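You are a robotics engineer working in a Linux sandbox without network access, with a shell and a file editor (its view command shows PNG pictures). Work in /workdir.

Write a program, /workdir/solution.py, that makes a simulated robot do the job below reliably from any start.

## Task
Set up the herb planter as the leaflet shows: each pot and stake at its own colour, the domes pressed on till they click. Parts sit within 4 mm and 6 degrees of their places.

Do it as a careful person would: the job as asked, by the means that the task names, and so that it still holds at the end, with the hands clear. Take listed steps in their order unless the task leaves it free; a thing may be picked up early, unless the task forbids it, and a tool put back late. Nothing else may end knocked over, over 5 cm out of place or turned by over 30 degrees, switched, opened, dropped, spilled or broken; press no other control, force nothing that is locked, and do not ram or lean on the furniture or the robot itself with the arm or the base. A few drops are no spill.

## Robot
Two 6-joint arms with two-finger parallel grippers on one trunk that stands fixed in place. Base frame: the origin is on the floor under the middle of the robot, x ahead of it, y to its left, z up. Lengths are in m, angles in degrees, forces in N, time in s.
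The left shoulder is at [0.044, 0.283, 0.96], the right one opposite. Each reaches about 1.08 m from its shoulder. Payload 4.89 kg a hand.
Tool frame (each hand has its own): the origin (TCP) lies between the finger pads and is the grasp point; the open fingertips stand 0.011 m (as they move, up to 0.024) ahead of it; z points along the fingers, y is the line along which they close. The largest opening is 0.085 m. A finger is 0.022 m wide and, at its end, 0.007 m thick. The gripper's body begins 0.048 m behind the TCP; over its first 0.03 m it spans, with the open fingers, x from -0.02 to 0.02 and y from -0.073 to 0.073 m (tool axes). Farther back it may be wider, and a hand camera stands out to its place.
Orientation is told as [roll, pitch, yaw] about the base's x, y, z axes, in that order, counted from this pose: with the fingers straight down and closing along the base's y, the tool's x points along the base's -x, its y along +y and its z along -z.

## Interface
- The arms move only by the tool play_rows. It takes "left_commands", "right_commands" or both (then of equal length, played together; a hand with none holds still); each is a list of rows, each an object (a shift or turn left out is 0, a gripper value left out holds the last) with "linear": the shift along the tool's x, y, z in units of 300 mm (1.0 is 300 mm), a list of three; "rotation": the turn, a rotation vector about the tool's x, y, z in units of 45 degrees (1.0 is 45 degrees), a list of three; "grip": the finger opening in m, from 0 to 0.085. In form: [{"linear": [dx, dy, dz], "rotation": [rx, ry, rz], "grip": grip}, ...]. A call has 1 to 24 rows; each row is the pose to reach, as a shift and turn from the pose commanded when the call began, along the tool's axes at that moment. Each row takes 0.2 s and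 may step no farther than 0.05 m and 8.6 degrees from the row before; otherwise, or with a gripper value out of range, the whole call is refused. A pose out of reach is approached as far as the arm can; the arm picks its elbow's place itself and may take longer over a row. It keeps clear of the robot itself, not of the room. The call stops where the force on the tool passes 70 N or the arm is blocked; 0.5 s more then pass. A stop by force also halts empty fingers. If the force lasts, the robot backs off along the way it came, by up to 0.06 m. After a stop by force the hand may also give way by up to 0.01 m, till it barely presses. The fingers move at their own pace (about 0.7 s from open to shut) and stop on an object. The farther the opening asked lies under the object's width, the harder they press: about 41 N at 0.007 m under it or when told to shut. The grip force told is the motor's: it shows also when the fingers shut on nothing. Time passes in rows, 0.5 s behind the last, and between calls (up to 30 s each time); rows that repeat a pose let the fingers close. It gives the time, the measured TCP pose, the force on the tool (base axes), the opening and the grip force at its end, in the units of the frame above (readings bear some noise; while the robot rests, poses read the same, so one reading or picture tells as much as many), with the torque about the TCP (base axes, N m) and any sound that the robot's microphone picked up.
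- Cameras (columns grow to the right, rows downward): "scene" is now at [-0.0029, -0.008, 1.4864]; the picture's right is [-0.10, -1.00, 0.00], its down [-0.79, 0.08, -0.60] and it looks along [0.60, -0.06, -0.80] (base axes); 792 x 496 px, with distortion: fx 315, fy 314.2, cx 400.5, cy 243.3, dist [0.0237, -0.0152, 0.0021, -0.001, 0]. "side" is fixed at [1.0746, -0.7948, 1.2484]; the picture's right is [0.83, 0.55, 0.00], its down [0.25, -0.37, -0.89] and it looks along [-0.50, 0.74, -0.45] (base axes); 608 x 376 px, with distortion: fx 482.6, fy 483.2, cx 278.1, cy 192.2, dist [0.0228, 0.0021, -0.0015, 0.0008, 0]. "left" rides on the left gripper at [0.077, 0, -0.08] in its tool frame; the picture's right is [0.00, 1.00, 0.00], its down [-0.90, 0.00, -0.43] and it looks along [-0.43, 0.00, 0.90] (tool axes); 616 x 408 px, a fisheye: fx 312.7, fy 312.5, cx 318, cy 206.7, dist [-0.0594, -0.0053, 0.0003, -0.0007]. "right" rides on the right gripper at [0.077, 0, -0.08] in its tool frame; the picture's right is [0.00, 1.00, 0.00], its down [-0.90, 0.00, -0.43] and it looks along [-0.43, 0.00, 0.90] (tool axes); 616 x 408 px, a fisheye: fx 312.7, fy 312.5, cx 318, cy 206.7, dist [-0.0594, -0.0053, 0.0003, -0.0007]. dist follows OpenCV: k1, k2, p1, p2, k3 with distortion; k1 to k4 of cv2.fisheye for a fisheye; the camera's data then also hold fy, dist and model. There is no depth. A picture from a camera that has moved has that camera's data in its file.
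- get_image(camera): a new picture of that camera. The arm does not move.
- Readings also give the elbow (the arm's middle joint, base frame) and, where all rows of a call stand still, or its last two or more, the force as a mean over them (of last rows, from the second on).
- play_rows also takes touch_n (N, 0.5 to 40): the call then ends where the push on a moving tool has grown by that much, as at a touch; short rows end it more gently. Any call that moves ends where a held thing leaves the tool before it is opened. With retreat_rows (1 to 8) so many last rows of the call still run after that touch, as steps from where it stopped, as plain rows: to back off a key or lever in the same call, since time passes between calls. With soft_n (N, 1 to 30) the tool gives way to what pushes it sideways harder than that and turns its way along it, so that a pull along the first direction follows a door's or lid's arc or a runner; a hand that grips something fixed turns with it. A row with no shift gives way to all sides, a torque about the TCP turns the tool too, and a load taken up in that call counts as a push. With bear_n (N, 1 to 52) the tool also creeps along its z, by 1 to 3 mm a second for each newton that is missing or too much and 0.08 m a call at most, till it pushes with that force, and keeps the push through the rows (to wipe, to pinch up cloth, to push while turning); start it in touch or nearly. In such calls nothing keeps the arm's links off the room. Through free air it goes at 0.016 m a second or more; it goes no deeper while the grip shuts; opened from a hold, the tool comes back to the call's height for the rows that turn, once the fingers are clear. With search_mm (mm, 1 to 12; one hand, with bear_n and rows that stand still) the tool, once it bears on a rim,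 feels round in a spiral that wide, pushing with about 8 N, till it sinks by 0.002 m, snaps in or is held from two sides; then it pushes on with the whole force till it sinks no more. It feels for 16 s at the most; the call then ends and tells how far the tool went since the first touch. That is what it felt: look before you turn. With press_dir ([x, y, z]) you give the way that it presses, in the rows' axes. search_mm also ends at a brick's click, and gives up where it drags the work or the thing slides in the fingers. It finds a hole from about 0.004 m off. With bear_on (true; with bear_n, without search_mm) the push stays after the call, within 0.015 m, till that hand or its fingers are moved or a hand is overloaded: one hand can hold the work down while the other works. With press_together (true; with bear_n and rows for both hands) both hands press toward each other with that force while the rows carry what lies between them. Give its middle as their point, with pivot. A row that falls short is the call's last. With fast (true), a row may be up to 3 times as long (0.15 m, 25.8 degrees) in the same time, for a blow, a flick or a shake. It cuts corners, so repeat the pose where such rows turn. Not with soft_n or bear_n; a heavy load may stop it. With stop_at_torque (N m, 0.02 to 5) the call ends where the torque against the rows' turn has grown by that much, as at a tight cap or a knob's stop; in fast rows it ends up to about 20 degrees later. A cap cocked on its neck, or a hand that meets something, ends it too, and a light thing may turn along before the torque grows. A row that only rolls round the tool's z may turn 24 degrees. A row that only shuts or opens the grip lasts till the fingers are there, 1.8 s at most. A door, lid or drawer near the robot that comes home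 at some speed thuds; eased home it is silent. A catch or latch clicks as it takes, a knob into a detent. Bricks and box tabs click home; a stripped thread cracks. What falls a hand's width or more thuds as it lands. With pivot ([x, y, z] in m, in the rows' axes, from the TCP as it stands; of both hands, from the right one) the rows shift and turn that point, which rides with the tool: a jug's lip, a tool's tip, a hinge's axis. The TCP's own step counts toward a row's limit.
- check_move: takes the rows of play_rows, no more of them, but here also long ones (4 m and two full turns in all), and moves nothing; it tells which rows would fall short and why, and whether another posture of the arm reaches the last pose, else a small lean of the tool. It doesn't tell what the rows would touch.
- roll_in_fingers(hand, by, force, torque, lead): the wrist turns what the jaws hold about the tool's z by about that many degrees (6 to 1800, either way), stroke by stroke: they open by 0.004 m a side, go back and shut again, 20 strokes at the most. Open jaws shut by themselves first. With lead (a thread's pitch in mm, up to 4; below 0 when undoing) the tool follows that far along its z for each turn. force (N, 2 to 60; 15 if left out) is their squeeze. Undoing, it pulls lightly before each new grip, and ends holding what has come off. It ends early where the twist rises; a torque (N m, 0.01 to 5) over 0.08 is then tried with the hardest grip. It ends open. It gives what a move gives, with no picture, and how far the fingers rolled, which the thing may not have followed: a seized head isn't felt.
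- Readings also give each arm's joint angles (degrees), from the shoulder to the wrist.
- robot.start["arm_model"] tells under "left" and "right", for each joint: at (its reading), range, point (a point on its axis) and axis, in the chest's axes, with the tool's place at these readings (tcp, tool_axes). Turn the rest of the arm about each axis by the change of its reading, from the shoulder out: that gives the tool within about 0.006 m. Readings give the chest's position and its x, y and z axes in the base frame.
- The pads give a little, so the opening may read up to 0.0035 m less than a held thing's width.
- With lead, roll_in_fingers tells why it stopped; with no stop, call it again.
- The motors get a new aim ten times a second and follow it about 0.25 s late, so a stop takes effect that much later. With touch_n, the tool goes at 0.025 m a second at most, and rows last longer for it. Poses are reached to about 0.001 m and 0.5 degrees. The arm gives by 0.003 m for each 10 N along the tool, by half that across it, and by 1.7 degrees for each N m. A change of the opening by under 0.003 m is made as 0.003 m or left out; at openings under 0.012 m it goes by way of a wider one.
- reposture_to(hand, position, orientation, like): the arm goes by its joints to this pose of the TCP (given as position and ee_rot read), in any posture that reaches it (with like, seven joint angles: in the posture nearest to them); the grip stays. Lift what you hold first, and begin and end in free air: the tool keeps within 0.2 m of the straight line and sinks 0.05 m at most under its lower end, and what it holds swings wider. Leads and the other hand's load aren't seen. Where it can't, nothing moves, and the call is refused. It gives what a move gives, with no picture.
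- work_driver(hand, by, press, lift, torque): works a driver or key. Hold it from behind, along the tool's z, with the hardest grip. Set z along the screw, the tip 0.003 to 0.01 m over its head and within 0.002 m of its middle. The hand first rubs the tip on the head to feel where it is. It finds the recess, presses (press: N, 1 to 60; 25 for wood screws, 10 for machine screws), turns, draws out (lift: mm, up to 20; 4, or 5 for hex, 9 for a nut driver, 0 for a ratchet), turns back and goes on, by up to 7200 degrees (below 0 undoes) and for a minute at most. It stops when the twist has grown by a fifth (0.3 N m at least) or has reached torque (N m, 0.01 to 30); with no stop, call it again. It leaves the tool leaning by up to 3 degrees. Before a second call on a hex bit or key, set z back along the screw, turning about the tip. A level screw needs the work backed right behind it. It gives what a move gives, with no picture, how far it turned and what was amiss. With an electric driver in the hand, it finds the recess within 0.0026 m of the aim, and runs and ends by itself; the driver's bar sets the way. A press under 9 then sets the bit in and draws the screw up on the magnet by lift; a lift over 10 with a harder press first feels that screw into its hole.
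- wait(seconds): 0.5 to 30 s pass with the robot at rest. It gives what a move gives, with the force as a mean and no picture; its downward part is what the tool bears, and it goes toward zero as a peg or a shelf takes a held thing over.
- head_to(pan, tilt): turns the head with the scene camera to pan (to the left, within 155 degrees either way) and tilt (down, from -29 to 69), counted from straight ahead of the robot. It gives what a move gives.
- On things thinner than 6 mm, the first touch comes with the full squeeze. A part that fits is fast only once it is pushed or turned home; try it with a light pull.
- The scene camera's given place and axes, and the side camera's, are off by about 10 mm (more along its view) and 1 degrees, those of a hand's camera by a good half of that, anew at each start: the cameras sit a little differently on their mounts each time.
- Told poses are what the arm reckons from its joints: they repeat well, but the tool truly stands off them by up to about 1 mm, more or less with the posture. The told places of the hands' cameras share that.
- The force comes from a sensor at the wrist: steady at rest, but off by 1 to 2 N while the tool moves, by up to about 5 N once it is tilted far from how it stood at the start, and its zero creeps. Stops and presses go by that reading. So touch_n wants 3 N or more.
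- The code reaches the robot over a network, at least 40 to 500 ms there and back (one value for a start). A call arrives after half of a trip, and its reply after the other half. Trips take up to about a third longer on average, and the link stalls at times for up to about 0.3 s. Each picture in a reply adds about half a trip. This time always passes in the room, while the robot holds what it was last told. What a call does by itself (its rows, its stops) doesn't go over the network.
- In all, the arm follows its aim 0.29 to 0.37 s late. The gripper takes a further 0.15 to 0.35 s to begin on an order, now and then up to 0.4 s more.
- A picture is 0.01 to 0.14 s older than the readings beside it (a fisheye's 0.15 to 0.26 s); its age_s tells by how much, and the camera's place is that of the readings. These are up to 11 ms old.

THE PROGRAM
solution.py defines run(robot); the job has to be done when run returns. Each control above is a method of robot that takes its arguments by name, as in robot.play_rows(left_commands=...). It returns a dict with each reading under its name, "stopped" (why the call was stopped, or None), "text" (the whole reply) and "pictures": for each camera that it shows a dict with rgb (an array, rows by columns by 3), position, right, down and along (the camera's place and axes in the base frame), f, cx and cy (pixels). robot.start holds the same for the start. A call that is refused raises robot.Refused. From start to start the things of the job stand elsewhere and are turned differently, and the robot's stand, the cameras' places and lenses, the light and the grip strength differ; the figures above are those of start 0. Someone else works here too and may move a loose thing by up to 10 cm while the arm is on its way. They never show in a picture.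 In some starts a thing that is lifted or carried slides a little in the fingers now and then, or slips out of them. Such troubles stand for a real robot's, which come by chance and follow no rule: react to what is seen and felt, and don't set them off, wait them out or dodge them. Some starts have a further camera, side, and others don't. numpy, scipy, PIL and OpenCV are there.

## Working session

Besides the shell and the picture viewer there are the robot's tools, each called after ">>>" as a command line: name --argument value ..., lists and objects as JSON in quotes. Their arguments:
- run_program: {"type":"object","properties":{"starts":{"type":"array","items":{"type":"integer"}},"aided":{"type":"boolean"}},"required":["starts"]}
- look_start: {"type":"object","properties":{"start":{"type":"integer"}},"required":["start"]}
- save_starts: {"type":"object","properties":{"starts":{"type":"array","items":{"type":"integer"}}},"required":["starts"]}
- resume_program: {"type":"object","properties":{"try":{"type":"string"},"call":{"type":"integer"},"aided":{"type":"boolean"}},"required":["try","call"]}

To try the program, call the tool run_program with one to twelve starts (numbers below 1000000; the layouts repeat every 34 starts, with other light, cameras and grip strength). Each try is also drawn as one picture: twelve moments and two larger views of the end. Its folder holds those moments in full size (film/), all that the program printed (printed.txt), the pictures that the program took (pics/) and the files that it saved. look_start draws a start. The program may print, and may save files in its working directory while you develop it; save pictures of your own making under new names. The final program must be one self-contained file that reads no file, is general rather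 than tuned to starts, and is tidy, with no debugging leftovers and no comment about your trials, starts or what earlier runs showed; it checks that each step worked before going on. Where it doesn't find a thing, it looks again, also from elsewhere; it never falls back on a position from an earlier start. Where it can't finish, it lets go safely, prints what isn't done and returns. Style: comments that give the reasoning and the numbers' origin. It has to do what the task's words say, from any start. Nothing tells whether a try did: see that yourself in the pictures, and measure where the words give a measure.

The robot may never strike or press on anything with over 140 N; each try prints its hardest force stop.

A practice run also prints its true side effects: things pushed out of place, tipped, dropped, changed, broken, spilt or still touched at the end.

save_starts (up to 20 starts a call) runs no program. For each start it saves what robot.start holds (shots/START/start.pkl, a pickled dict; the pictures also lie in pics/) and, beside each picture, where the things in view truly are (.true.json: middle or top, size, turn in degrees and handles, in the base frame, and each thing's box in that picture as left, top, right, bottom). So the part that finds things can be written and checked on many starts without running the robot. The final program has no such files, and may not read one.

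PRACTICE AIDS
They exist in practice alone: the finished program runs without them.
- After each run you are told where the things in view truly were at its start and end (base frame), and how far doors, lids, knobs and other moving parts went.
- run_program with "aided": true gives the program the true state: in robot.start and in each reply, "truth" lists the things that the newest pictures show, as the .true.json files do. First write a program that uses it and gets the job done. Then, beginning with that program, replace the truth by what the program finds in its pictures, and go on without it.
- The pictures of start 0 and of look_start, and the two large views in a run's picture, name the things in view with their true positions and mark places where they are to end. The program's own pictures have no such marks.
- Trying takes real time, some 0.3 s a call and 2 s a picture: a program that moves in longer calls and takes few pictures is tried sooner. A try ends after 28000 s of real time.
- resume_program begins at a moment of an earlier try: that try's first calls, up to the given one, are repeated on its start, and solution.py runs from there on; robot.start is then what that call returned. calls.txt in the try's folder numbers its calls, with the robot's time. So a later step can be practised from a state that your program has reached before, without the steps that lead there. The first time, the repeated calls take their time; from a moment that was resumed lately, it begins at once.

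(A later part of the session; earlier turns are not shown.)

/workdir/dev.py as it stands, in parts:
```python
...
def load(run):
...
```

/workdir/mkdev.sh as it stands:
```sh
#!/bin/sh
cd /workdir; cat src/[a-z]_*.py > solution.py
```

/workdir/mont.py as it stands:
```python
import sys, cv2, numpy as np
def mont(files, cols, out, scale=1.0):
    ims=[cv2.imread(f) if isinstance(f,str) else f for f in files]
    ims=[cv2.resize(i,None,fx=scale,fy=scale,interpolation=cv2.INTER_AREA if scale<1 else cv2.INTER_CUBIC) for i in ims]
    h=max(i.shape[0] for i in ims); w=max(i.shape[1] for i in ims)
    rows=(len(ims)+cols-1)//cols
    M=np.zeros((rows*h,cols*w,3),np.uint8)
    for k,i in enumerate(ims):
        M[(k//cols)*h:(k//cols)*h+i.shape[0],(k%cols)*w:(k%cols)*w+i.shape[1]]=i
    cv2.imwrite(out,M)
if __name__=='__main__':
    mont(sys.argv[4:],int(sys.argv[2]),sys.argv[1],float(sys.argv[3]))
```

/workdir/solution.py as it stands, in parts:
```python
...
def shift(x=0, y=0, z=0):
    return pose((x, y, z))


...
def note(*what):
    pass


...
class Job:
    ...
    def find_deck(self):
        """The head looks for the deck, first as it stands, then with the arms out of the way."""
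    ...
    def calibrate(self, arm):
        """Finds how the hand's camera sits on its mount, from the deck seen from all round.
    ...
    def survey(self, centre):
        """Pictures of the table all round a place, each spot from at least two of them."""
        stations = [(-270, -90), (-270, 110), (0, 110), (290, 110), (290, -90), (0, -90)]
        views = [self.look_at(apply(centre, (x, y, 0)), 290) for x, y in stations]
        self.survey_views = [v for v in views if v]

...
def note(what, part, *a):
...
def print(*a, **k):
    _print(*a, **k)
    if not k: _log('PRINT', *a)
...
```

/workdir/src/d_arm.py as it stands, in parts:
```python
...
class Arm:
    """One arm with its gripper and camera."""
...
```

View /workdir/runs/015_start2/film.png

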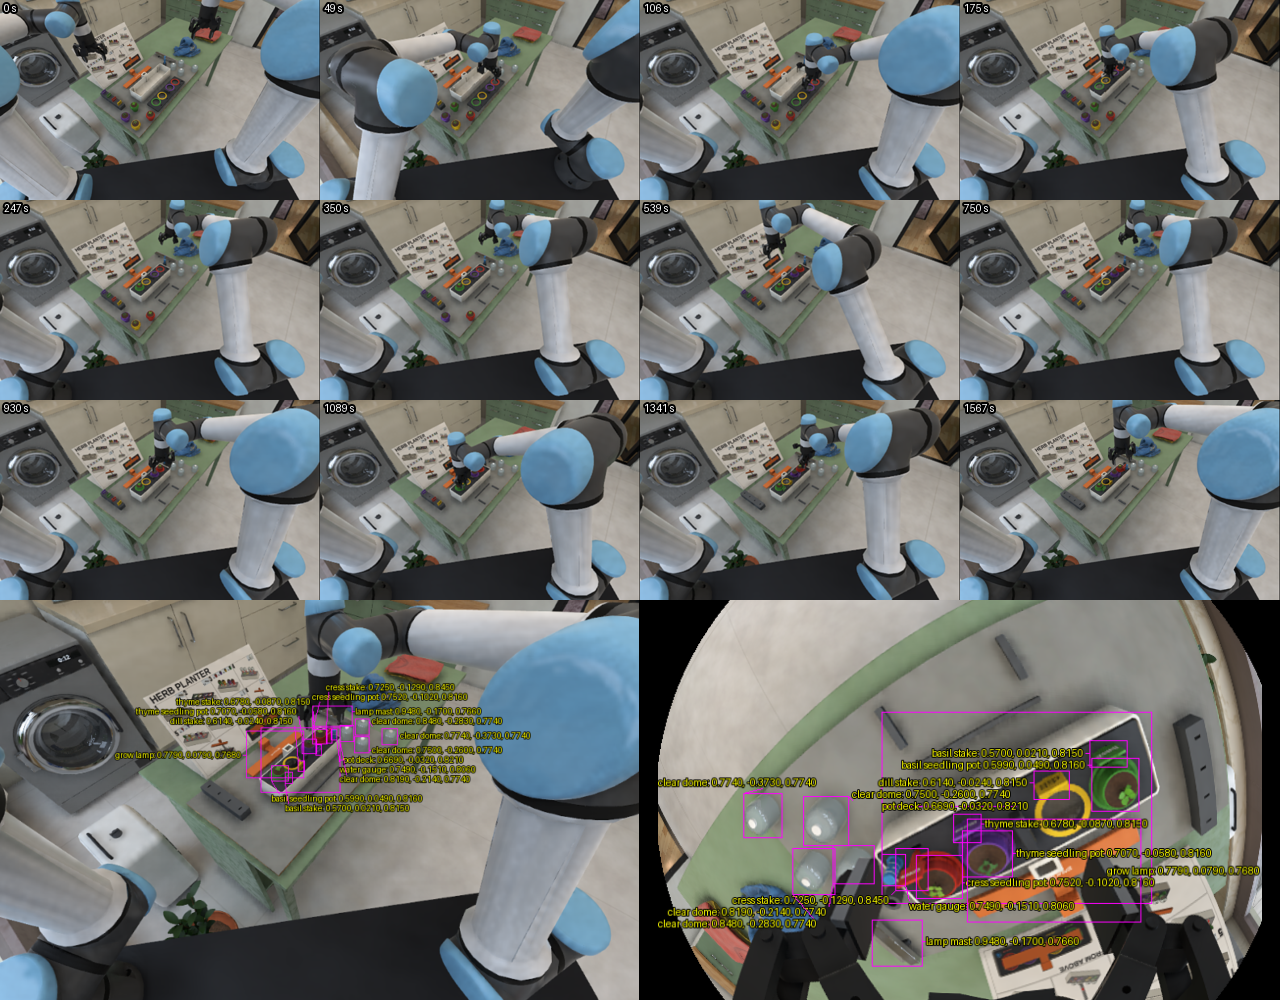

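```bash
cd /workdir && grep -v candidate runs/015_start2/log.txt | cut -c1-200 | sed -n '121,400p' | grep -v "trouble" | awk '/peck/{n++; if(n>6 && n%6) next} {print}' | head -90; sed -n '120,130p' runs/015_start2/calls.txt | cut -c1-200; ls runs/015_start2 | head -5; ls runs/015_start2/film
```

```text
[489 1042s p196] found dome for the red pot [188.6 396.2 747.1] t0.6 y45.4 q0.29 [23 44]  ERR[-47.1 287.3  -3.4] t0 y98
[489 1042s p196] PRINT no grasp reaches the dome for the red pot
[491 1047s p196] plan green stake cost 3.4 right [-259.5  264.5  814.0] r[ 0.0 -0.0 91.0] -> [-106.6   99.2  849.7] r[ -0.0   0.0 -90.0]
[493 1053s p197] hover green stake [-259.2  264.9  751.1] t0.4 y-180.0 q0.36 [36 36 35 34]  ERR[0.4 0.4 0.1] t0 y-0
[497 1061s p197] gripped green stake [-259.1  264.9  814.0] r[-0.0 -0.0 90.0] F [-0.9 -0.1  0.1] op 29.9 []
[501 1073s p198] held green stake [-107.0   98.6  829.6] t0.7 y-0.1 q0.30 [29] slide[-1.0  0.0 -0.7][-0.0  0.6  0.1] ERR[ 0.6 -1.4  0.6] t0 y180
[501 1073s p198] base deck [  0.9 132.9 817.6] t0.2 y0.1 q0.42 [42] d[-0.5  0.7  0.7][-0.0  0.0  0.1] ERR[0.1 0.5 0.6] t0 y-0
[504 1078s p198] peck green stake [0.0 0.0] [-0.6  0.6 29.6] F [-0.7 -0.3  0.7] op 29.9 []
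[508 1083s p198] peck green stake [0.0 0.0] [-0.1  0.5 29.6] F [-1.0 -0.3  0.6] op 29.9 []
[512 1089s p198] peck green stake [ 0.0 -0.2] [-0.6 -0.2 29.5] F [-0.9 -0.1  0.8] op 29.9 []
[516 1094s p198] peck green stake [ 0.4 -0.2] [ 0.4 -0.1 29.4] F [-1.0 -0.6  0.8] op 29.9 []
[520 1102s p198] peck green stake [ 0.1 -0.8] [ 0.2 -0.4 -0.5] F [-0.7 -0.3  0.8] op 29.9 []
[523 1106s p199] base deck [  0.6 133.7 817.9] t0.2 y-0.2 q0.48 [48] d[-0.3  0.7  0.4][ 0.0  0.0 -0.3] ERR[-0.2  1.2  0.9] t0 y-0
[523 1106s p199] check green stake [-106.8   99.4  787.6] t0.6 y0.1 q0.42 [41] off[ 0.9 -1.7 -0.6][0.4 0.1 0.3] ERR[ 0.2 -1.2  0.6] t0 y180
[523 1106s p199] plan yellow stake cost 3.2 right [-259.8  168.4  813.5] r[ 0.0 -0.0 89.0] -> [-44.4 100.7 850.7] r[ -0.0   0.0 -90.0]
[526 1117s p200] hover yellow stake [-259.4  168.8  750.6] t0.4 y179.3 q0.47 [52 50 43 39]  ERR[ 0.6  0.5 -0.4] t0 y-0
[530 1125s p200] gripped yellow stake [-259.6  168.3  813.1] r[ 1.0 -0.0 89.0] F [-1.0 -0.1  0.3] op 29.9 []
[534 1137s p201] held yellow stake [-45.0  99.5 829.6] t1.2 y-0.0 q0.43 [43] slide[-0.0 -0.0  0.2][ 0.0 -1.1 -0.0] ERR[ 0.5 -0.7 -1.4] t0 y181
[534 1137s p201] base deck [  0.8 133.4 817.9] t0.4 y-0.2 q0.53 [52] d[ 0.2 -0.3 -0.1][-0.0  0.1 -0.0] ERR[0.0 0.9 0.9] t0 y-0
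[537 1142s p201] peck yellow stake [0.0 0.0] [ 0.1 -0.1 27.3] F [-0.4 -0.3  0.2] op 29.9 []
[561 1175s p201] peck yellow stake [0.4 0.5] [ 0.8  0.6 27.3] F [-0.3 -0.2  0.4] op 29.9 []
[584 1209s p202] base deck [  1.2 133.1 817.9] t0.4 y-0.2 q0.50 [50] d[ 0.4 -0.3  0.0][-0.0  0.1  0.0] ERR[0.4 0.6 0.9] t0 y-0
[584 1209s p202] check yellow stake [-43.6 100.0 785.2] t0.4 y-0.2 q0.73 [72] off[ 0.6 -0.3 -2.9][ 0.2 -0.2 -0.1] ERR[-0.3 -0.3 -1.8] t0 y181
[584 1209s p202] plan purple stake cost 5.7 right [-259.5  311.9  815.0] r[-0.0 -0.0 91.0] -> [ 46.3  99.9 850.2] r[ -0.0   0.0 -90.0]
[587 1220s p203] hover purple stake [-259.0  311.9  752.0] t0.0 y-179.6 q0.37 [33 40 34 37]  ERR[-0.3  0.3  1.0] t0 y-0
[591 1228s p203] gripped purple stake [-259.0  312.4  814.5] r[-0.0 -0.0 90.0] F [-0.7  0.1 -0.4] op 29.9 []
[595 1240s p204] held purple stake [ 46.0 100.8 831.0] t1.8 y-0.2 q0.30 [29] slide[-0.7  0.1 -0.8][-0.0  1.7  0.1] ERR[0.4 0.1 1.0] t1 y180
[595 1240s p204] base deck [  1.5 133.2 817.2] t0.2 y-0.1 q0.50 [49] d[ 0.3  0.1 -0.7][-0.0 -0.2  0.1] ERR[0.7 0.7 0.2] t0 y-0
[598 1245s p204] peck purple stake [0.0 0.0] [ 0.4 -0.2 31.2] F [-0.8  0.3  0.0] op 29.9 []
[605 1256s p205] base deck [  1.5 132.9 817.0] t0.1 y-0.1 q0.58 [57] d[ 0.0 -0.3 -0.1][-0.0 -0.1 -0.0] ERR[0.7 0.4 0.0] t0 y-0
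[605 1256s p205] check purple stake [ 46.3 100.7 787.5] t0.1 y-0.1 q0.52 [52] off[-0.1  0.9  0.6][ 0.0 -0.2  0.1] ERR[0.3 0.9 0.5] t0 y180
[605 1256s p205] plan red stake cost 3.0 right [-259.8  216.3  814.5] r[-0.0  0.0 90.0] -> [109.5  99.6 849.5] r[ -0.0   0.0 -90.0]
[608 1267s p206] hover red stake [-259.2  215.8  751.6] t0.4 y179.2 q0.46 [41 70 35 40]  ERR[ 0.6 -0.2  0.6] t0 y-0
[612 1275s p206] gripped red stake [-258.9  216.8  814.0] r[-0.0  1.0 89.0] F [-0.7 -0.3  0.1] op 29.9 []
[616 1287s p207] held red stake [109.4  97.1 828.0] t2.3 y-0.1 q0.43 [43] slide[ 0.3 -0.0  1.6][ 0.0 -2.5 -0.1] ERR[-0.2 -1.4 -2.1] t0 y180
[616 1287s p207] base deck [  1.3 133.0 817.0] t0.1 y-0.1 q0.54 [53] d[-0.2  0.1 -0.0][ 0.0 -0.2  0.0] ERR[ 0.5  0.5 -0.0] t0 y-0
[635 1315s p207] peck red stake [ 0.3 -0.3] [ 0.2 -0.8 28.0] F [0.1 0.1 0.9] op 29.9 []
[659 1348s p207] peck red stake [-0.5 -0.7] [-0.5 -0.2 27.8] F [ 0.2 -0.6  0.3] op 29.9 []
[666 1357s p208] held red stake [110.8  98.1 829.6] t0.8 y-0.2 q0.44 [44] slide[-0.2  0.2  0.3][-0.1 -0.5 -0.1] ERR[ 0.2 -1.8 -2.4] t1 y180
[666 1357s p208] base deck [  1.5 132.9 816.8] t0.1 y-0.1 q0.51 [51] d[ 0.1 -0.0 -0.2][-0.0 -0.1 -0.0] ERR[ 0.6  0.4 -0.2] t0 y-0
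[685 1384s p208] peck red stake [-0.7 -0.8] [-0.4 -1.6 27.3] F [ 0.2 -0.2  0.0] op 29.9 []
[709 1418s p208] peck red stake [ 1.0 -0.5] [ 0.9 -0.8 27.1] F [ 0.0 -0.3  0.1] op 29.9 []
[716 1426s p209] held red stake [108.2  97.6 828.8] t0.8 y-0.0 q0.47 [46] slide[-0.3 -0.0  0.4][ 0.0 -0.8 -0.1] ERR[ 0.9 -2.3 -3.2] t1 y180
[716 1426s p209] base deck [  1.3 133.0 816.9] t0.2 y-0.1 q0.52 [52] d[-0.2  0.1  0.1][-0.0 -0.1 -0.0] ERR[ 0.5  0.5 -0.1] t0 y-0
[724 1439s p210] base deck [  1.4 132.9 816.8] t0.2 y-0.1 q0.55 [55] d[ 0.1 -0.1 -0.1][-0.0 -0.0  0.0] ERR[ 0.6  0.4 -0.2] t0 y-0
[724 1439s p210] check red stake [109.7 102.2 812.6] t1.5 y0.0 q0.58 [57] off[ 0.3  2.6 25.4][-1.3 -0.6  0.1] ERR[ 0.4 -1.6 -4.4] t2 y180
[724 1439s p210] PRINT the red stake doesn't sit right
[724 1439s p210] plan gauge cost 1.6 right [222.6 180.8 848.9] r[ 0.0 -0.0 57.0] -> [142.2 104.6 860.8] r[ 0.0 -0.0 -0.0]
[727 1448s p211] hover gauge [222.9 181.1 750.2] t0.2 y47.1 q0.39 [38 41 36]  ERR[-0.3 -0.1 -0.3] t0 y-0
[731 1457s p211] gripped gauge [222.5 180.4 848.0] r[ 0.0 -0.0 57.0] F [-0.2 -0.1 -0.1] op 13.6 []
[734 1464s p212] held gauge [143.5 104.7 829.3] t0.4 y0.3 q0.43 [43] slide[-0.7 -0.2  0.4][-0.0 -0.1  0.0] ERR[ 0.4  0.4 -2.2] t0 y-57
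[734 1464s p212] base deck [  1.1 132.8 816.9] t0.2 y-0.2 q0.56 [56] d[-0.3 -0.1  0.1][ 0.0 -0.0 -0.1] ERR[ 0.3  0.3 -0.1] t0 y-0
[740 1477s p213] base deck [  0.9 132.7 816.9] t0.2 y-0.2 q0.58 [58] d[-0.2 -0.1 -0.0][0.0 0.0 0.0] ERR[ 0.0  0.3 -0.1] t0 y-0
[740 1477s p213] check gauge [141.2 103.8 760.0] t0.6 y-0.3 q0.52 [51] off[-0.7 -0.5 -2.4][-0.1  0.8 -0.1] ERR[ 0.3 -0.5 -1.5] t0 y-57
[740 1477s p213] PRINT no grasp reaches the mast
[754 1506s p219] found mast [-224.7  355.7  753.0] t90.0 y89.9 q0.46 [47 43]  ERR[-420.7  124.5  -13.0] t90 y-0
[754 1506s p219] PRINT no grasp reaches the mast
[768 1534s p225] found mast [-23.0 383.6 753.7] t90.0 y89.8 q0.47 [35 49 68]  ERR[-219.0  152.2  -12.3] t90 y-0
[768 1534s p225] PRINT no grasp reaches the mast
[782 1562s p231] found mast [-22.9 383.4 753.9] t90.0 y89.8 q0.48 [35 51 69]  ERR[-218.9  152.0  -12.1] t90 y-0
[782 1562s p231] PRINT no grasp reaches the mast
[784 1567s p231] PRINT Traceback (most recent call last):
  File "solution.py", line 1132, in run
    try: _run(_Robot(robot))
         ~~~~^^^^^^^^^^^^^^^
  File "solution.py", line 1055, in run
    Job(robot).run()
    ~~~~~~~~~~~~~~^^
  File "solution.py", line 1050, in run
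    self.install(part)
    ~~~~~~~~~~~~^^^^^^
  File "solution.py", line 1024, in install
    arm, grasp, place = self.fetch(part)
                        ~~~~~~~~~~^^^^^^
  File "solution.py", line 895, in fetch
    arm, grasp, pick, place = self.plan(part)
                              ~~~~~~~~~^^^^^^
  File "solution.py", line 876, in plan
    for T, opening in ((part.pose, grasp.width + 16), (part.goal, grasp.width + 7)):
                                                       ^^^^^^^^^
  File "solution.py", line 265, in goal
    return self.base.pose @ self.seat
           ~~~~~~~~~~~~~~~^~~~~~~~~~~
ValueError: matmul: Input operand 0 does not have enough dimensions (has 0, gufunc core with signature (n?,k),(k,m?)->(n?,m?) requires 1)

120 291.9 s play_rows
121 292.2 s get_image
122 293.8 s play_rows
123 297.2 s play_rows
124 298.5 s play_rows
125 300.1 s play_rows
126 302.5 s play_rows
127 304.1 s play_rows
128 305.9 s play_rows
129 307.6 s play_rows
130 310.6 s play_rows
calls.txt
dev.pkl
film
film.png
log.txt
00_0s.png
01_49s.png
02_106s.png
03_175s.png
04_247s.png
05_350s.png
06_539s.png
07_750s.png
08_930s.png
09_1089s.png
10_1341s.png
11_1567s.png
```

```bash
cd /workdir && python3 mont.py v/a.png 3 0.8 runs/015_start2/s01[6-9].png runs/015_start2/s02[01].png
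```

```text
(no output)
```

View /workdir/v/a.png

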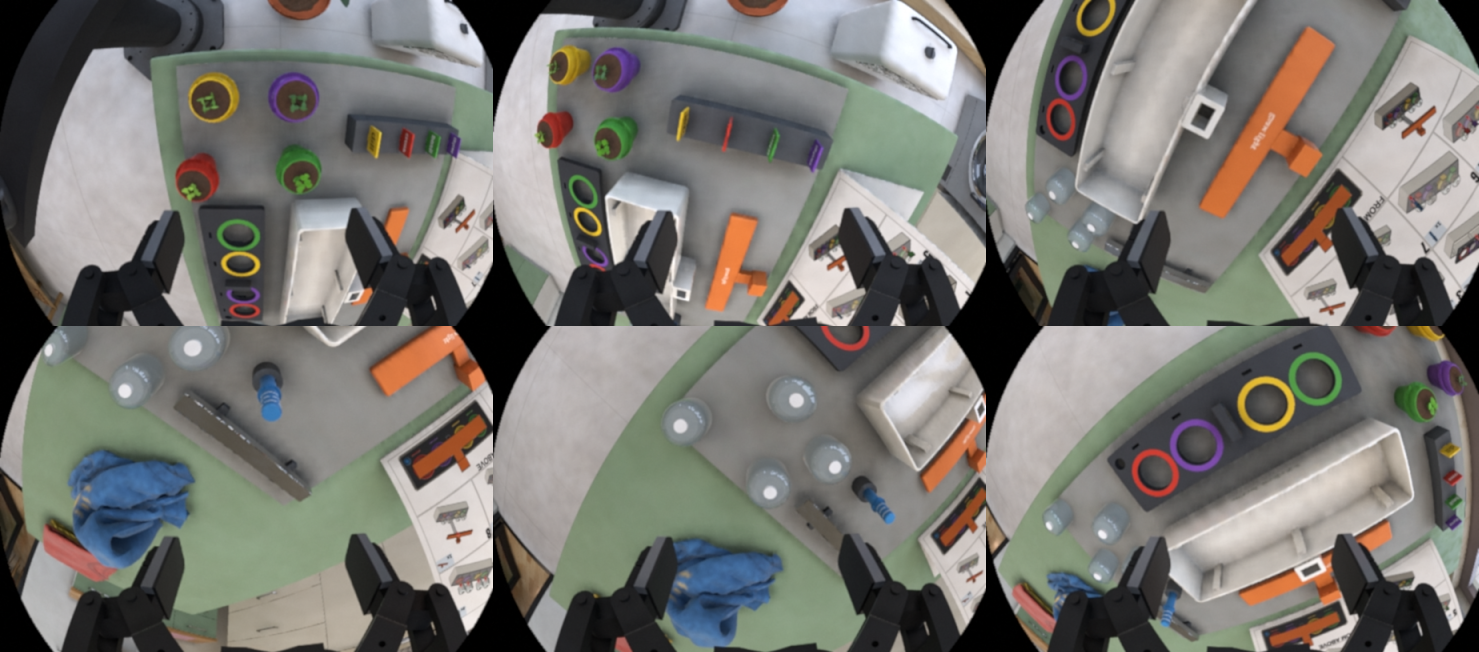

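```bash
cd /workdir && ./mkdev.sh && cat >> solution.py <<'EOF'
def _survey_only(self):
    self.find_deck()
    self.arms = [arm for arm in self.arms if self.calibrate(arm)]
    self.survey(self.deck.pose @ shift(0, 130, -18))
    note("surveyed", self.deck)
    print([a.side for a in self.arms], len(self.survey_views))
Job.run = _survey_only
EOF
```

```text
(no output)
```

>>> run_program --starts '[0,9,11,13,29,31]' --aided true

```text
start 0: the program ran to its end; ended at 125 s after 51 calls; force stops 0; side effects: none; picture: runs/016_start0/film.png
truly, at the start (base frame, m): pot deck middle [0.539, -0.161, 0.773], turned -45.0 degrees; basil seedling pot middle [0.441, 0.054, 0.786], turned -45.0 degrees; basil stake middle [0.542, 0.209, 0.779], turned -45.0 degrees; dill seedling pot middle [0.318, 0.049, 0.786], turned -45.0 degrees; dill stake middle [0.474, 0.141, 0.779], turned -45.0 degrees; thyme seedling pot middle [0.407, 0.168, 0.786], turned -11.0 degrees; thyme stake middle [0.576, 0.243, 0.779], turned -45.0 degrees; cress seedling pot middle [0.377, -0.009, 0.786], turned -45.0 degrees; cress stake middle [0.508, 0.175, 0.779], turned -45.0 degrees; water gauge middle [0.825, -0.189, 0.795], turned -45.0 degrees; lamp mast middle [0.912, -0.205, 0.766], turned -45.0 degrees; grow lamp middle [0.744, 0.043, 0.768], turned -45.0 degrees; clear dome middle [0.777, -0.258, 0.774], turned -54.0 degrees; clear dome middle [0.769, -0.405, 0.774], turned -169.0 degrees; clear dome middle [0.813, -0.318, 0.774], turned -45.0 degrees; clear dome middle [0.699, -0.303, 0.774], turned -55.0 degrees
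truly, at the end (base frame, m): pot deck middle [0.539, -0.161, 0.773], turned -45.0 degrees; basil seedling pot middle [0.441, 0.054, 0.786], turned -45.0 degrees; basil stake middle [0.542, 0.209, 0.779], turned -45.0 degrees; dill seedling pot middle [0.318, 0.049, 0.786], turned -45.0 degrees; dill stake middle [0.474, 0.141, 0.779], turned -45.0 degrees; thyme seedling pot middle [0.407, 0.168, 0.786], turned -11.0 degrees; thyme stake middle [0.576, 0.243, 0.779], turned -45.0 degrees; cress seedling pot middle [0.377, -0.009, 0.786], turned -45.0 degrees; cress stake middle [0.508, 0.175, 0.779], turned -45.0 degrees; water gauge middle [0.825, -0.189, 0.795], turned -45.0 degrees; lamp mast middle [0.912, -0.205, 0.766], turned -45.0 degrees; grow lamp middle [0.744, 0.043, 0.768], turned -45.0 degrees; clear dome middle [0.777, -0.258, 0.774], turned -54.0 degrees; clear dome middle [0.769, -0.405, 0.774], turned -169.0 degrees; clear dome middle [0.813, -0.318, 0.774], turned -45.0 degrees; clear dome middle [0.699, -0.303, 0.774], turned -55.0 degrees
['left', 'right'] 6
real 218s cpu 9s shots 22

start 9: the program ran to its end; ended at 115 s after 44 calls; force stops 0; side effects: none; picture: runs/016_start9/film.png
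truly, at the start (base frame, m): pot deck middle [0.595, 0.218, 0.773], turned 0.0 degrees; basil seedling pot middle [0.369, 0.308, 0.786], turned -66.0 degrees; basil stake middle [0.335, 0.481, 0.779], turned 0.0 degrees; dill seedling pot middle [0.279, 0.213, 0.786], turned 114.0 degrees; dill stake middle [0.335, 0.385, 0.779], turned 0.0 degrees; thyme seedling pot middle [0.269, 0.305, 0.786], turned -123.0 degrees; thyme stake middle [0.335, 0.529, 0.779], turned 0.0 degrees; cress seedling pot middle [0.369, 0.181, 0.786], turned -4.0 degrees; cress stake middle [0.335, 0.433, 0.779], turned 0.0 degrees; water gauge middle [0.817, 0.4, 0.795], turned 0.0 degrees; lamp mast middle [0.89, 0.45, 0.766], turned 0.0 degrees; grow lamp middle [0.608, 0.51, 0.768], turned -178.0 degrees; clear dome middle [0.817, 0.3, 0.774], turned 0.0 degrees; clear dome middle [0.962, 0.165, 0.769], turned 59.0 degrees; clear dome middle [0.9, 0.3, 0.774], turned 0.0 degrees; clear dome middle [0.83, 0.222, 0.774], turned 107.0 degrees
truly, at the end (base frame, m): pot deck middle [0.595, 0.218, 0.773], turned 0.0 degrees; basil seedling pot middle [0.369, 0.308, 0.786], turned -66.0 degrees; basil stake middle [0.335, 0.481, 0.779], turned 0.0 degrees; dill seedling pot middle [0.279, 0.213, 0.786], turned 114.0 degrees; dill stake middle [0.335, 0.385, 0.779], turned 0.0 degrees; thyme seedling pot middle [0.269, 0.305, 0.786], turned -123.0 degrees; thyme stake middle [0.335, 0.529, 0.779], turned 0.0 degrees; cress seedling pot middle [0.369, 0.181, 0.786], turned -4.0 degrees; cress stake middle [0.335, 0.433, 0.779], turned 0.0 degrees; water gauge middle [0.817, 0.4, 0.795], turned 0.0 degrees; lamp mast middle [0.89, 0.45, 0.766], turned 0.0 degrees; grow lamp middle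 [0.608, 0.51, 0.768], turned -178.0 degrees; clear dome middle [0.817, 0.3, 0.774], turned 0.0 degrees; clear dome middle [0.962, 0.165, 0.769], turned 59.0 degrees; clear dome middle [0.9, 0.3, 0.774], turned 0.0 degrees; clear dome middle [0.83, 0.222, 0.774], turned 107.0 degrees
Traceback (most recent call last):
  File "solution.py", line 1132, in run
    try: _run(_Robot(robot))
         ~~~~^^^^^^^^^^^^^^^
  File "solution.py", line 1055, in run
    Job(robot).run()
    ~~~~~~~~~~~~~~^^
  File "solution.py", line 1139, in _survey_only
    self.survey(self.deck.pose @ shift(0, 130, -18))
    ~~~~~~~~~~~^^^^^^^^^^^^^^^^^^^^^^^^^^^^^^^^^^^^^
  File "solution.py", line 835, in survey
    views = [self.look_at(apply(centre, (x, y, 0)), 290) for x, y in stations]
             ~~~~~~~~~~~~^^^^^^^^^^^^^^^^^^^^^^^^^^^^^^^
  File "solution.py", line 787, in look_at
    self.travel(arm, tool, settle=3, grip=85)
    ~~~~~~~~~~~^^^^^^^^^^^^^^^^^^^^^^^^^^^^^^
  File "solution.py", line 770, in travel
    arm.travel(goal, self.ceiling() + 20 + below, **options)
    ~~~~~~~~~~^^^^^^^^^^^^^^^^^^^^^^^^^^^^^^^^^^^^^^^^^^^^^^
  File "solution.py", line 683, in travel
    self.go(ends[0], *across[1:-1], ends[1], goal, **options)
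    ~~~~~~~^^^^^^^^^^^^^^^^^^^^^^^^^^^^^^^^^^^^^^^^^^^^^^^^^^
  File "solution.py", line 663, in go
    raise Trouble(f"the {self.side} hand didn't arrive ({why})")
<run_path>.Trouble: the right hand didn't arrive (None)

real 183s cpu 8s shots 17

start 11: the program ran to its end; ended at 142 s after 55 calls; force stops 0; side effects: none; picture: runs/016_start11/film.png
truly, at the start (base frame, m): pot deck middle [0.61, -0.09, 0.773], turned -45.0 degrees; basil seedling pot middle [0.511, 0.125, 0.786], turned -45.0 degrees; basil stake middle [0.612, 0.28, 0.779], turned -45.0 degrees; dill seedling pot middle [0.369, 0.124, 0.786], turned -157.0 degrees; dill stake middle [0.545, 0.212, 0.779], turned -45.0 degrees; thyme seedling pot middle [0.479, 0.194, 0.786], turned -51.0 degrees; thyme stake middle [0.646, 0.314, 0.779], turned -45.0 degrees; cress seedling pot middle [0.448, 0.061, 0.786], turned -45.0 degrees; cress stake middle [0.578, 0.246, 0.779], turned -45.0 degrees; water gauge middle [0.896, -0.118, 0.795], turned -45.0 degrees; lamp mast middle [0.983, -0.135, 0.766], turned -45.0 degrees; grow lamp middle [0.805, 0.129, 0.768], turned 141.0 degrees; clear dome middle [0.825, -0.189, 0.774], turned -45.0 degrees; clear dome middle [0.782, -0.36, 0.772], turned -8.0 degrees; clear dome middle [0.909, -0.267, 0.774], turned 40.0 degrees; clear dome middle [0.762, -0.253, 0.774], turned -45.0 degrees
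truly, at the end (base frame, m): pot deck middle [0.61, -0.09, 0.773], turned -45.0 degrees; basil seedling pot middle [0.511, 0.125, 0.786], turned -45.0 degrees; basil stake middle [0.612, 0.28, 0.779], turned -45.0 degrees; dill seedling pot middle [0.369, 0.124, 0.786], turned -157.0 degrees; dill stake middle [0.545, 0.212, 0.779], turned -45.0 degrees; thyme seedling pot middle [0.479, 0.194, 0.786], turned -51.0 degrees; thyme stake middle [0.646, 0.314, 0.779], turned -45.0 degrees; cress seedling pot middle [0.448, 0.061, 0.786], turned -45.0 degrees; cress stake middle [0.578, 0.246, 0.779], turned -45.0 degrees; water gauge middle [0.896, -0.118, 0.795], turned -45.0 degrees; lamp mast middle [0.983, -0.135, 0.766], turned -45.0 degrees; grow lamp middle [0.805, 0.129, 0.768], turned 141.0 degrees; clear dome middle [0.825, -0.189, 0.774], turned -45.0 degrees; clear dome middle [0.782, -0.36, 0.772], turned -8.0 degrees; clear dome middle [0.909, -0.267, 0.774], turned 40.0 degrees; clear dome middle [0.762, -0.253, 0.774], turned -45.0 degrees
['left', 'right'] 6
real 230s cpu 9s shots 22

start 13: the program ran to its end; ended at 108 s after 43 calls; force stops 0; side effects: none; picture: runs/016_start13/film.png
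truly, at the start (base frame, m): pot deck middle [0.595, 0.268, 0.773], turned 0.0 degrees; basil seedling pot middle [0.361, 0.315, 0.786], turned -118.0 degrees; basil stake middle [0.335, 0.531, 0.779], turned 0.0 degrees; dill seedling pot middle [0.269, 0.281, 0.786], turned -22.0 degrees; dill stake middle [0.335, 0.435, 0.779], turned 0.0 degrees; thyme seedling pot middle [0.269, 0.412, 0.786], turned 104.0 degrees; thyme stake middle [0.335, 0.579, 0.779], turned 0.0 degrees; cress seedling pot middle [0.375, 0.23, 0.786], turned -131.0 degrees; cress stake middle [0.335, 0.483, 0.779], turned 0.0 degrees; water gauge middle [0.817, 0.45, 0.795], turned 0.0 degrees; lamp mast middle [0.89, 0.5, 0.766], turned 0.0 degrees; grow lamp middle [0.595, 0.556, 0.768], turned 0.0 degrees; clear dome middle [0.817, 0.35, 0.774], turned 0.0 degrees; clear dome middle [0.957, 0.266, 0.769], turned -101.0 degrees; clear dome middle [0.91, 0.358, 0.774], turned 91.0 degrees; clear dome middle [0.83, 0.219, 0.774], turned 173.0 degrees
truly, at the end (base frame, m): pot deck middle [0.595, 0.268, 0.773], turned 0.0 degrees; basil seedling pot middle [0.361, 0.315, 0.786], turned -118.0 degrees; basil stake middle [0.335, 0.531, 0.779], turned 0.0 degrees; dill seedling pot middle [0.269, 0.281, 0.786], turned -22.0 degrees; dill stake middle [0.335, 0.435, 0.779], turned 0.0 degrees; thyme seedling pot middle [0.269, 0.412, 0.786], turned 104.0 degrees; thyme stake middle [0.335, 0.579, 0.779], turned 0.0 degrees; cress seedling pot middle [0.375, 0.23, 0.786], turned -131.0 degrees; cress stake middle [0.335, 0.483, 0.779], turned 0.0 degrees; water gauge middle [0.817, 0.45, 0.795], turned 0.0 degrees; lamp mast middle [0.89, 0.5, 0.766], turned 0.0 degrees; grow lamp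 middle [0.595, 0.556, 0.768], turned 0.0 degrees; clear dome middle [0.817, 0.35, 0.774], turned 0.0 degrees; clear dome middle [0.957, 0.266, 0.769], turned -101.0 degrees; clear dome middle [0.91, 0.358, 0.774], turned 91.0 degrees; clear dome middle [0.83, 0.219, 0.774], turned 173.0 degrees
Traceback (most recent call last):
  File "solution.py", line 1132, in run
    try: _run(_Robot(robot))
         ~~~~^^^^^^^^^^^^^^^
  File "solution.py", line 1055, in run
    Job(robot).run()
    ~~~~~~~~~~~~~~^^
  File "solution.py", line 1139, in _survey_only
    self.survey(self.deck.pose @ shift(0, 130, -18))
    ~~~~~~~~~~~^^^^^^^^^^^^^^^^^^^^^^^^^^^^^^^^^^^^^
  File "solution.py", line 835, in survey
    views = [self.look_at(apply(centre, (x, y, 0)), 290) for x, y in stations]
             ~~~~~~~~~~~~^^^^^^^^^^^^^^^^^^^^^^^^^^^^^^^
  File "solution.py", line 787, in look_at
    self.travel(arm, tool, settle=3, grip=85)
    ~~~~~~~~~~~^^^^^^^^^^^^^^^^^^^^^^^^^^^^^^
  File "solution.py", line 770, in travel
    arm.travel(goal, self.ceiling() + 20 + below, **options)
    ~~~~~~~~~~^^^^^^^^^^^^^^^^^^^^^^^^^^^^^^^^^^^^^^^^^^^^^^
  File "solution.py", line 683, in travel
    self.go(ends[0], *across[1:-1], ends[1], goal, **options)
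    ~~~~~~~^^^^^^^^^^^^^^^^^^^^^^^^^^^^^^^^^^^^^^^^^^^^^^^^^^
  File "solution.py", line 663, in go
    raise Trouble(f"the {self.side} hand didn't arrive ({why})")
<run_path>.Trouble: the right hand didn't arrive (None)

real 176s cpu 8s shots 17

start 29: the program ran to its end; ended at 127 s after 51 calls; force stops 0; side effects: none; picture: runs/016_start29/film.png
truly, at the start (base frame, m): pot deck middle [0.575, -0.125, 0.773], turned -45.0 degrees; basil seedling pot middle [0.476, 0.09, 0.786], turned -45.0 degrees; basil stake middle [0.577, 0.245, 0.779], turned -45.0 degrees; dill seedling pot middle [0.354, 0.085, 0.786], turned -45.0 degrees; dill stake middle [0.509, 0.177, 0.779], turned -45.0 degrees; thyme seedling pot middle [0.417, 0.148, 0.786], turned -45.0 degrees; thyme stake middle [0.611, 0.278, 0.779], turned -45.0 degrees; cress seedling pot middle [0.412, 0.026, 0.786], turned -45.0 degrees; cress stake middle [0.543, 0.211, 0.779], turned -45.0 degrees; water gauge middle [0.861, -0.154, 0.795], turned -45.0 degrees; lamp mast middle [0.947, -0.17, 0.766], turned -45.0 degrees; grow lamp middle [0.732, 0.15, 0.768], turned -49.0 degrees; clear dome middle [0.79, -0.224, 0.774], turned -45.0 degrees; clear dome middle [0.805, -0.334, 0.774], turned -40.0 degrees; clear dome middle [0.848, -0.283, 0.774], turned -45.0 degrees; clear dome middle [0.686, -0.342, 0.77], turned 82.0 degrees
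truly, at the end (base frame, m): pot deck middle [0.575, -0.125, 0.773], turned -45.0 degrees; basil seedling pot middle [0.476, 0.09, 0.786], turned -45.0 degrees; basil stake middle [0.577, 0.245, 0.779], turned -45.0 degrees; dill seedling pot middle [0.354, 0.085, 0.786], turned -45.0 degrees; dill stake middle [0.509, 0.177, 0.779], turned -45.0 degrees; thyme seedling pot middle [0.417, 0.148, 0.786], turned -45.0 degrees; thyme stake middle [0.611, 0.278, 0.779], turned -45.0 degrees; cress seedling pot middle [0.412, 0.026, 0.786], turned -45.0 degrees; cress stake middle [0.543, 0.211, 0.779], turned -45.0 degrees; water gauge middle [0.861, -0.154, 0.795], turned -45.0 degrees; lamp mast middle [0.947, -0.17, 0.766], turned -45.0 degrees; grow lamp middle [0.732, 0.15, 0.768], turned -49.0 degrees; clear dome middle [0.79, -0.224, 0.774], turned -45.0 degrees; clear dome middle [0.805, -0.334, 0.774], turned -40.0 degrees; clear dome middle [0.848, -0.283, 0.774], turned -45.0 degrees; clear dome middle [0.686, -0.342, 0.77], turned 82.0 degrees
['left', 'right'] 6
real 215s cpu 9s shots 22

start 31: the program ran to its end; ended at 143 s after 57 calls; force stops 0; side effects: none; picture: runs/016_start31/film.png
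truly, at the start (base frame, m): pot deck middle [0.646, -0.055, 0.773], turned -45.0 degrees; basil seedling pot middle [0.545, 0.172, 0.786], turned 22.0 degrees; basil stake middle [0.648, 0.315, 0.779], turned -45.0 degrees; dill seedling pot middle [0.424, 0.155, 0.786], turned -45.0 degrees; dill stake middle [0.58, 0.247, 0.779], turned -45.0 degrees; thyme seedling pot middle [0.488, 0.219, 0.786], turned -45.0 degrees; thyme stake middle [0.682, 0.349, 0.779], turned -45.0 degrees; cress seedling pot middle [0.495, 0.097, 0.786], turned -106.0 degrees; cress stake middle [0.614, 0.281, 0.779], turned -45.0 degrees; water gauge middle [0.931, -0.083, 0.795], turned -45.0 degrees; lamp mast middle [1.018, -0.099, 0.766], turned -45.0 degrees; grow lamp middle [0.85, 0.149, 0.768], turned -45.0 degrees; clear dome middle [0.869, -0.161, 0.774], turned -55.0 degrees; clear dome middle [0.865, -0.371, 0.763], turned -112.0 degrees; clear dome middle [1.002, -0.305, 0.763], turned 98.0 degrees; clear dome middle [0.798, -0.279, 0.774], turned -81.0 degrees
truly, at the end (base frame, m): pot deck middle [0.646, -0.055, 0.773], turned -45.0 degrees; basil seedling pot middle [0.545, 0.172, 0.786], turned 22.0 degrees; basil stake middle [0.648, 0.315, 0.779], turned -45.0 degrees; dill seedling pot middle [0.424, 0.155, 0.786], turned -45.0 degrees; dill stake middle [0.58, 0.247, 0.779], turned -45.0 degrees; thyme seedling pot middle [0.488, 0.219, 0.786], turned -45.0 degrees; thyme stake middle [0.682, 0.349, 0.779], turned -45.0 degrees; cress seedling pot middle [0.495, 0.097, 0.786], turned -106.0 degrees; cress stake middle [0.614, 0.281, 0.779], turned -45.0 degrees; water gauge middle [0.931, -0.083, 0.795], turned -45.0 degrees; lamp mast middle [1.018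, -0.099, 0.766], turned -45.0 degrees; grow lamp middle [0.85, 0.149, 0.768], turned -45.0 degrees; clear dome middle [0.869, -0.161, 0.774], turned -55.0 degrees; clear dome middle [0.865, -0.371, 0.763], turned -112.0 degrees; clear dome middle [1.002, -0.305, 0.763], turned 98.0 degrees; clear dome middle [0.798, -0.279, 0.774], turned -81.0 degrees
['left', 'right'] 6
real 235s cpu 9s shots 22
```

```bash
cd /workdir; cat runs/01[6-9]*/log.txt runs/02*/log.txt | cut -c1-200
```

```text
[20 50s p7] calibrated deck [ -0.0   0.0 767.9] t0.0 y0.0 q0.65 [68 65 64 66 64 65 64 62] [ 2.1 -2.8  3.8][-0.3  0.3 -0.7] ERR[ 0.6  1.2 -1.1] t0 y-0
[39 100s p15] calibrated deck [ -1.0  -0.5 768.6] t0.0 y-0.1 q0.66 [70 64 67 63 65 67 67 64] [  1.7   5.7 -12.7][-1.2  0.5 -0.3] ERR[-0.4  0.7 -0.4] t0 y-0
[51 125s p21] surveyed deck
[51 125s p21] PRINT ['left', 'right'] 6
[20 51s p7] calibrated deck [  0.0   0.0 768.1] t0.0 y0.0 q0.64 [70 64 63 65 63 64 63 58] [-0.3 -0.4  0.4][ 0.1 -0.1 -0.1] ERR[-1.2  0.7 -0.9] t0 y-0
[39 98s p15] calibrated deck [  1.3  -0.8 768.2] t0.0 y-0.4 q0.61 [61 61 63 62 59 61 62 56] [-0.0 -0.8 -8.3][-0.3 -0.3  0.0] ERR[ 0.1 -0.0 -0.8] t0 y-0
[55 142s p21] surveyed deck
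[55 142s p21] PRINT ['left', 'right'] 6
[20 54s p7] calibrated deck [ -0.0   0.0 768.6] t0.0 y0.0 q0.63 [68 66 63 64 57 64 63 59] [ 0.6  0.7 -3.6][-0.0  0.5 -0.2] ERR[-0.8  0.1 -0.4] t0 y-0
[40 102s p15] calibrated deck [  0.4  -0.3 768.5] t0.0 y-0.1 q0.66 [66 68 67 68 65 65 66 63] [-2.9 -2.6  6.0][-0.0 -0.2 -0.4] ERR[-0.4 -0.2 -0.5] t0 y-0
[41 107s p15] TEXT ['right hand out of reach, approached as far as the arm can: row 11 (row 11: the arm would meet the other arm; short by 0.015 m and 3.0 degrees)']
[43 108s p16] TEXT ['right hand out of reach, approached as far as the arm can: row 2 (row 2: the arm would meet the other arm; short by 0.01 m and 6.0 degrees)']
[43 108s p16] PRINT Traceback (most recent call last):
  File "solution.py", line 1132, in run
    try: _run(_Robot(robot))
         ~~~~^^^^^^^^^^^^^^^
  File "solution.py", line 1055, in run
    Job(robot).run()
    ~~~~~~~~~~~~~~^^
  File "solution.py", line 1139, in _survey_only
    self.survey(self.deck.pose @ shift(0, 130, -18))
    ~~~~~~~~~~~^^^^^^^^^^^^^^^^^^^^^^^^^^^^^^^^^^^^^
  File "solution.py", line 835, in survey
    views = [self.look_at(apply(centre, (x, y, 0)), 290) for x, y in stations]
             ~~~~~~~~~~~~^^^^^^^^^^^^^^^^^^^^^^^^^^^^^^^
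  File "solution.py", line 787, in look_at
    self.travel(arm, tool, settle=3, grip=85)
    ~~~~~~~~~~~^^^^^^^^^^^^^^^^^^^^^^^^^^^^^^
  File "solution.py", line 770, in travel
    arm.travel(goal, self.ceiling() + 20 + below, **options)
    ~~~~~~~~~~^^^^^^^^^^^^^^^^^^^^^^^^^^^^^^^^^^^^^^^^^^^^^^
  File "solution.py", line 683, in travel
    self.go(ends[0], *across[1:-1], ends[1], goal, **options)
    ~~~~~~~^^^^^^^^^^^^^^^^^^^^^^^^^^^^^^^^^^^^^^^^^^^^^^^^^^
  File "solution.py", line 663, in go
    raise Trouble(f"the {self.side} hand didn't arrive ({why})")
<run_path>.Trouble: the right hand didn't arrive (None)

[20 52s p7] calibrated deck [  0.0   0.0 769.1] t0.0 y0.0 q0.64 [69 63 64 66 62 66 64 58] [-1.7 -6.0 -3.6][-0.7  0.5  0.3] ERR[ 0.8 -0.0  0.1] t0 y-0
[39 102s p15] calibrated deck [ -0.7  -0.2 768.9] t0.0 y-0.5 q0.63 [64 64 66 62 57 63 63 59] [-0.5 -2.1  3.7][-0.3  0.4 -0.2] ERR[ 0.1 -0.2 -0.1] t0 y-0
[51 127s p21] surveyed deck
[51 127s p21] PRINT ['left', 'right'] 6
[20 49s p7] calibrated deck [ -0.0   0.0 768.1] t0.0 y0.0 q0.65 [68 65 64 64 65 67 65 59] [-4.4 -3.3 -5.9][-0.1  0.1 -0.4] ERR[ 0.1 -0.3 -0.9] t0 y-0
[40 98s p15] calibrated deck [ -0.2  -0.2 768.0] t0.0 y-0.1 q0.65 [65 65 66 68 57 66 67 62] [-1.6 -1.8  1.0][0.2 0.7 0.0] ERR[-0.1 -0.5 -1.0] t0 y-0
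[57 143s p21] surveyed deck
[57 143s p21] PRINT ['left', 'right'] 6
[21 56s p7] calibrated deck [  0.0   0.0 768.0] t0.0 y0.0 q0.65 [71 67 60 66 61 63 64 61] [ 4.0  7.1 -0.3][-0.1  0.1  0.2] ERR[ 1.2  0.1 -1.0] t0 y-0
[41 107s p15] calibrated deck [ -2.3   0.9 768.2] t0.0 y-0.2 q0.66 [69 67 65 66 65 64 66 62] [-1.0  2.5  8.2][-0.1 -0.2 -0.2] ERR[-1.1  0.9 -0.8] t0 y-0
[44 115s p16] TEXT ['right hand out of reach, approached as far as the arm can: row 2 (row 2: the arm would meet the other arm; short by 0.007 m and 5.0 degrees)']
[44 115s p16] PRINT Traceback (most recent call last):
  File "solution.py", line 1132, in run
    try: _run(_Robot(robot))
         ~~~~^^^^^^^^^^^^^^^
  File "solution.py", line 1055, in run
    Job(robot).run()
    ~~~~~~~~~~~~~~^^
  File "solution.py", line 1139, in _survey_only
    self.survey(self.deck.pose @ shift(0, 130, -18))
    ~~~~~~~~~~~^^^^^^^^^^^^^^^^^^^^^^^^^^^^^^^^^^^^^
  File "solution.py", line 835, in survey
    views = [self.look_at(apply(centre, (x, y, 0)), 290) for x, y in stations]
             ~~~~~~~~~~~~^^^^^^^^^^^^^^^^^^^^^^^^^^^^^^^
  File "solution.py", line 787, in look_at
    self.travel(arm, tool, settle=3, grip=85)
    ~~~~~~~~~~~^^^^^^^^^^^^^^^^^^^^^^^^^^^^^^
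  File "solution.py", line 770, in travel
    arm.travel(goal, self.ceiling() + 20 + below, **options)
    ~~~~~~~~~~^^^^^^^^^^^^^^^^^^^^^^^^^^^^^^^^^^^^^^^^^^^^^^
  File "solution.py", line 683, in travel
    self.go(ends[0], *across[1:-1], ends[1], goal, **options)
    ~~~~~~~^^^^^^^^^^^^^^^^^^^^^^^^^^^^^^^^^^^^^^^^^^^^^^^^^^
  File "solution.py", line 663, in go
    raise Trouble(f"the {self.side} hand didn't arrive ({why})")
<run_path>.Trouble: the right hand didn't arrive (None)
cat: 'runs/02*/log.txt': No such file or directory
```

```bash
cd /workdir && ls shots/13 shots/13/pics runs/016_start13/film; python3 mont.py v/a.png 2 0.9 shots/13/pics/*scene.png runs/016_start13/film/11*.png shots/0/pics/*scene.png shots/0/pics/*side.png; cat > t9.py <<'EOF'
from dev import *
import pickle
st=pickle.load(open('shots/13/start.pkl','rb'))
class R: start=st
for h in('left','right'):
    a=Arm(R,h); print(h,a.zero,a.limits.T); print(np.c_[a.pivots,a.axes]); print(a.tool[:3,3],st[h+'_elbow'])
for s in range(34):
    t=json.load(open(glob.glob(f'shots/{s}/pics/*scene.true.json')[0]))
    t=t if isinstance(t,list) else t['things']
    d=[x for x in t if x['name']=='pot deck'][0]; print(s,d['centre'][:2],d['yaw'],end=' | ')
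EOF
python3 t9.py; cat truth.py | head -30
```

```text
runs/016_start13/film:
00_0s.png
01_10s.png
02_29s.png
03_34s.png
04_49s.png
05_54s.png
06_69s.png
07_76s.png
08_92s.png
09_97s.png
10_108s.png
11_108s.png

shots/13:
pics
start.pkl

shots/13/pics:
000_left.json
000_left.png
000_left.true.json
000_right.json
000_right.png
000_right.true.json
000_scene.json
000_scene.png
000_scene.true.json
000_side.json
000_side.png
000_side.true.json
left [-94.46 -15.78 110.83  95.02  90.   -94.42] [[-170.  -95.    2.  -66. -170. -175.]
 [ 170.  112.  164.  273.  170.  175.]]
[[  59.9   419.9   960.      0.      0.     -1.  ]
 [ 197.5   430.6   960.     -1.     -0.08    0.  ]
 [  75.9   305.2  1369.     -1.     -0.08    0.  ]
 [  45.5   694.5  1334.5     1.      0.08    0.  ]
 [ 172.1   704.4  1334.5    -0.08    1.     -0.  ]
 [ 164.3   804.   1234.4    -0.      0.      1.  ]]
[ 164.5  804.2 1092.4] [0.0759, 0.305, 1.3689]
right [37.35 17.82 80.35 98.17 90.   37.33] [[-170.  -95.    2.  -66. -170. -175.]
 [ 170.  112.  164.  273.  170.  175.]]
[[  59.9  -420.1   960.      0.      0.      1.  ]
 [ -23.8  -310.4   960.     -0.61    0.79    0.  ]
 [ 159.   -335.6  1364.6    -0.61    0.79    0.  ]
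 [ 467.5  -100.2  1308.9     0.61   -0.79    0.  ]
 [ 390.4     0.7  1308.9    -0.79   -0.61    0.  ]
 [ 469.9    61.4  1208.9     0.     -0.     -1.  ]]
[ 470.    61.6 1066.8] [0.159, -0.3361, 1.3651]
0 [0.539, -0.161] -45.0 | 1 [0.61, -0.09] -45.0 | 2 [0.575, -0.125] -45.0 | 3 [0.575, -0.125] -45.0 | 4 [0.575, -0.125] -45.0 | 5 [0.575, -0.125] -45.0 | 6 [0.575, -0.125] -45.0 | 7 [0.575, -0.125] -45.0 | 8 [0.575, -0.125] -45.0 | 9 [0.595, 0.218] 0.0 | 10 [0.575, -0.125] -45.0 | 11 [0.61, -0.09] -45.0 | 12 [0.575, -0.125] -45.0 | 13 [0.595, 0.268] 0.0 | 14 [0.575, -0.125] -45.0 | 15 [0.575, -0.125] -45.0 | 16 [0.575, -0.125] -45.0 | 17 [0.61, -0.09] -45.0 | 18 [0.54, -0.161] -45.0 | 19 [0.575, -0.125] -45.0 | 20 [0.575, -0.125] -45.0 | 21 [0.575, -0.125] -45.0 | 22 [0.646, -0.055] -45.0 | 23 [0.575, -0.125] -45.0 | 24 [0.539, -0.161] -45.0 | 25 [0.575, -0.125] -45.0 | 26 [0.575, -0.125] -45.0 | 27 [0.575, -0.125] -45.0 | 28 [0.595, 0.268] 0.0 | 29 [0.575, -0.125] -45.0 | 30 [0.575, -0.125] -45.0 | 31 [0.646, -0.055] -45.0 | 32 [0.61, -0.09] -45.0 | 33 [0.575, -0.125] -45.0 | import json,glob,numpy as np,pickle
def truth(s):
    T={}
    for f in sorted(glob.glob(f'shots/{s}/pics/*.true.json')):
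        for t in json.load(open(f))['things']:
            T[(t['name'],tuple(t['centre']))]=t
    return list(T.values())
```

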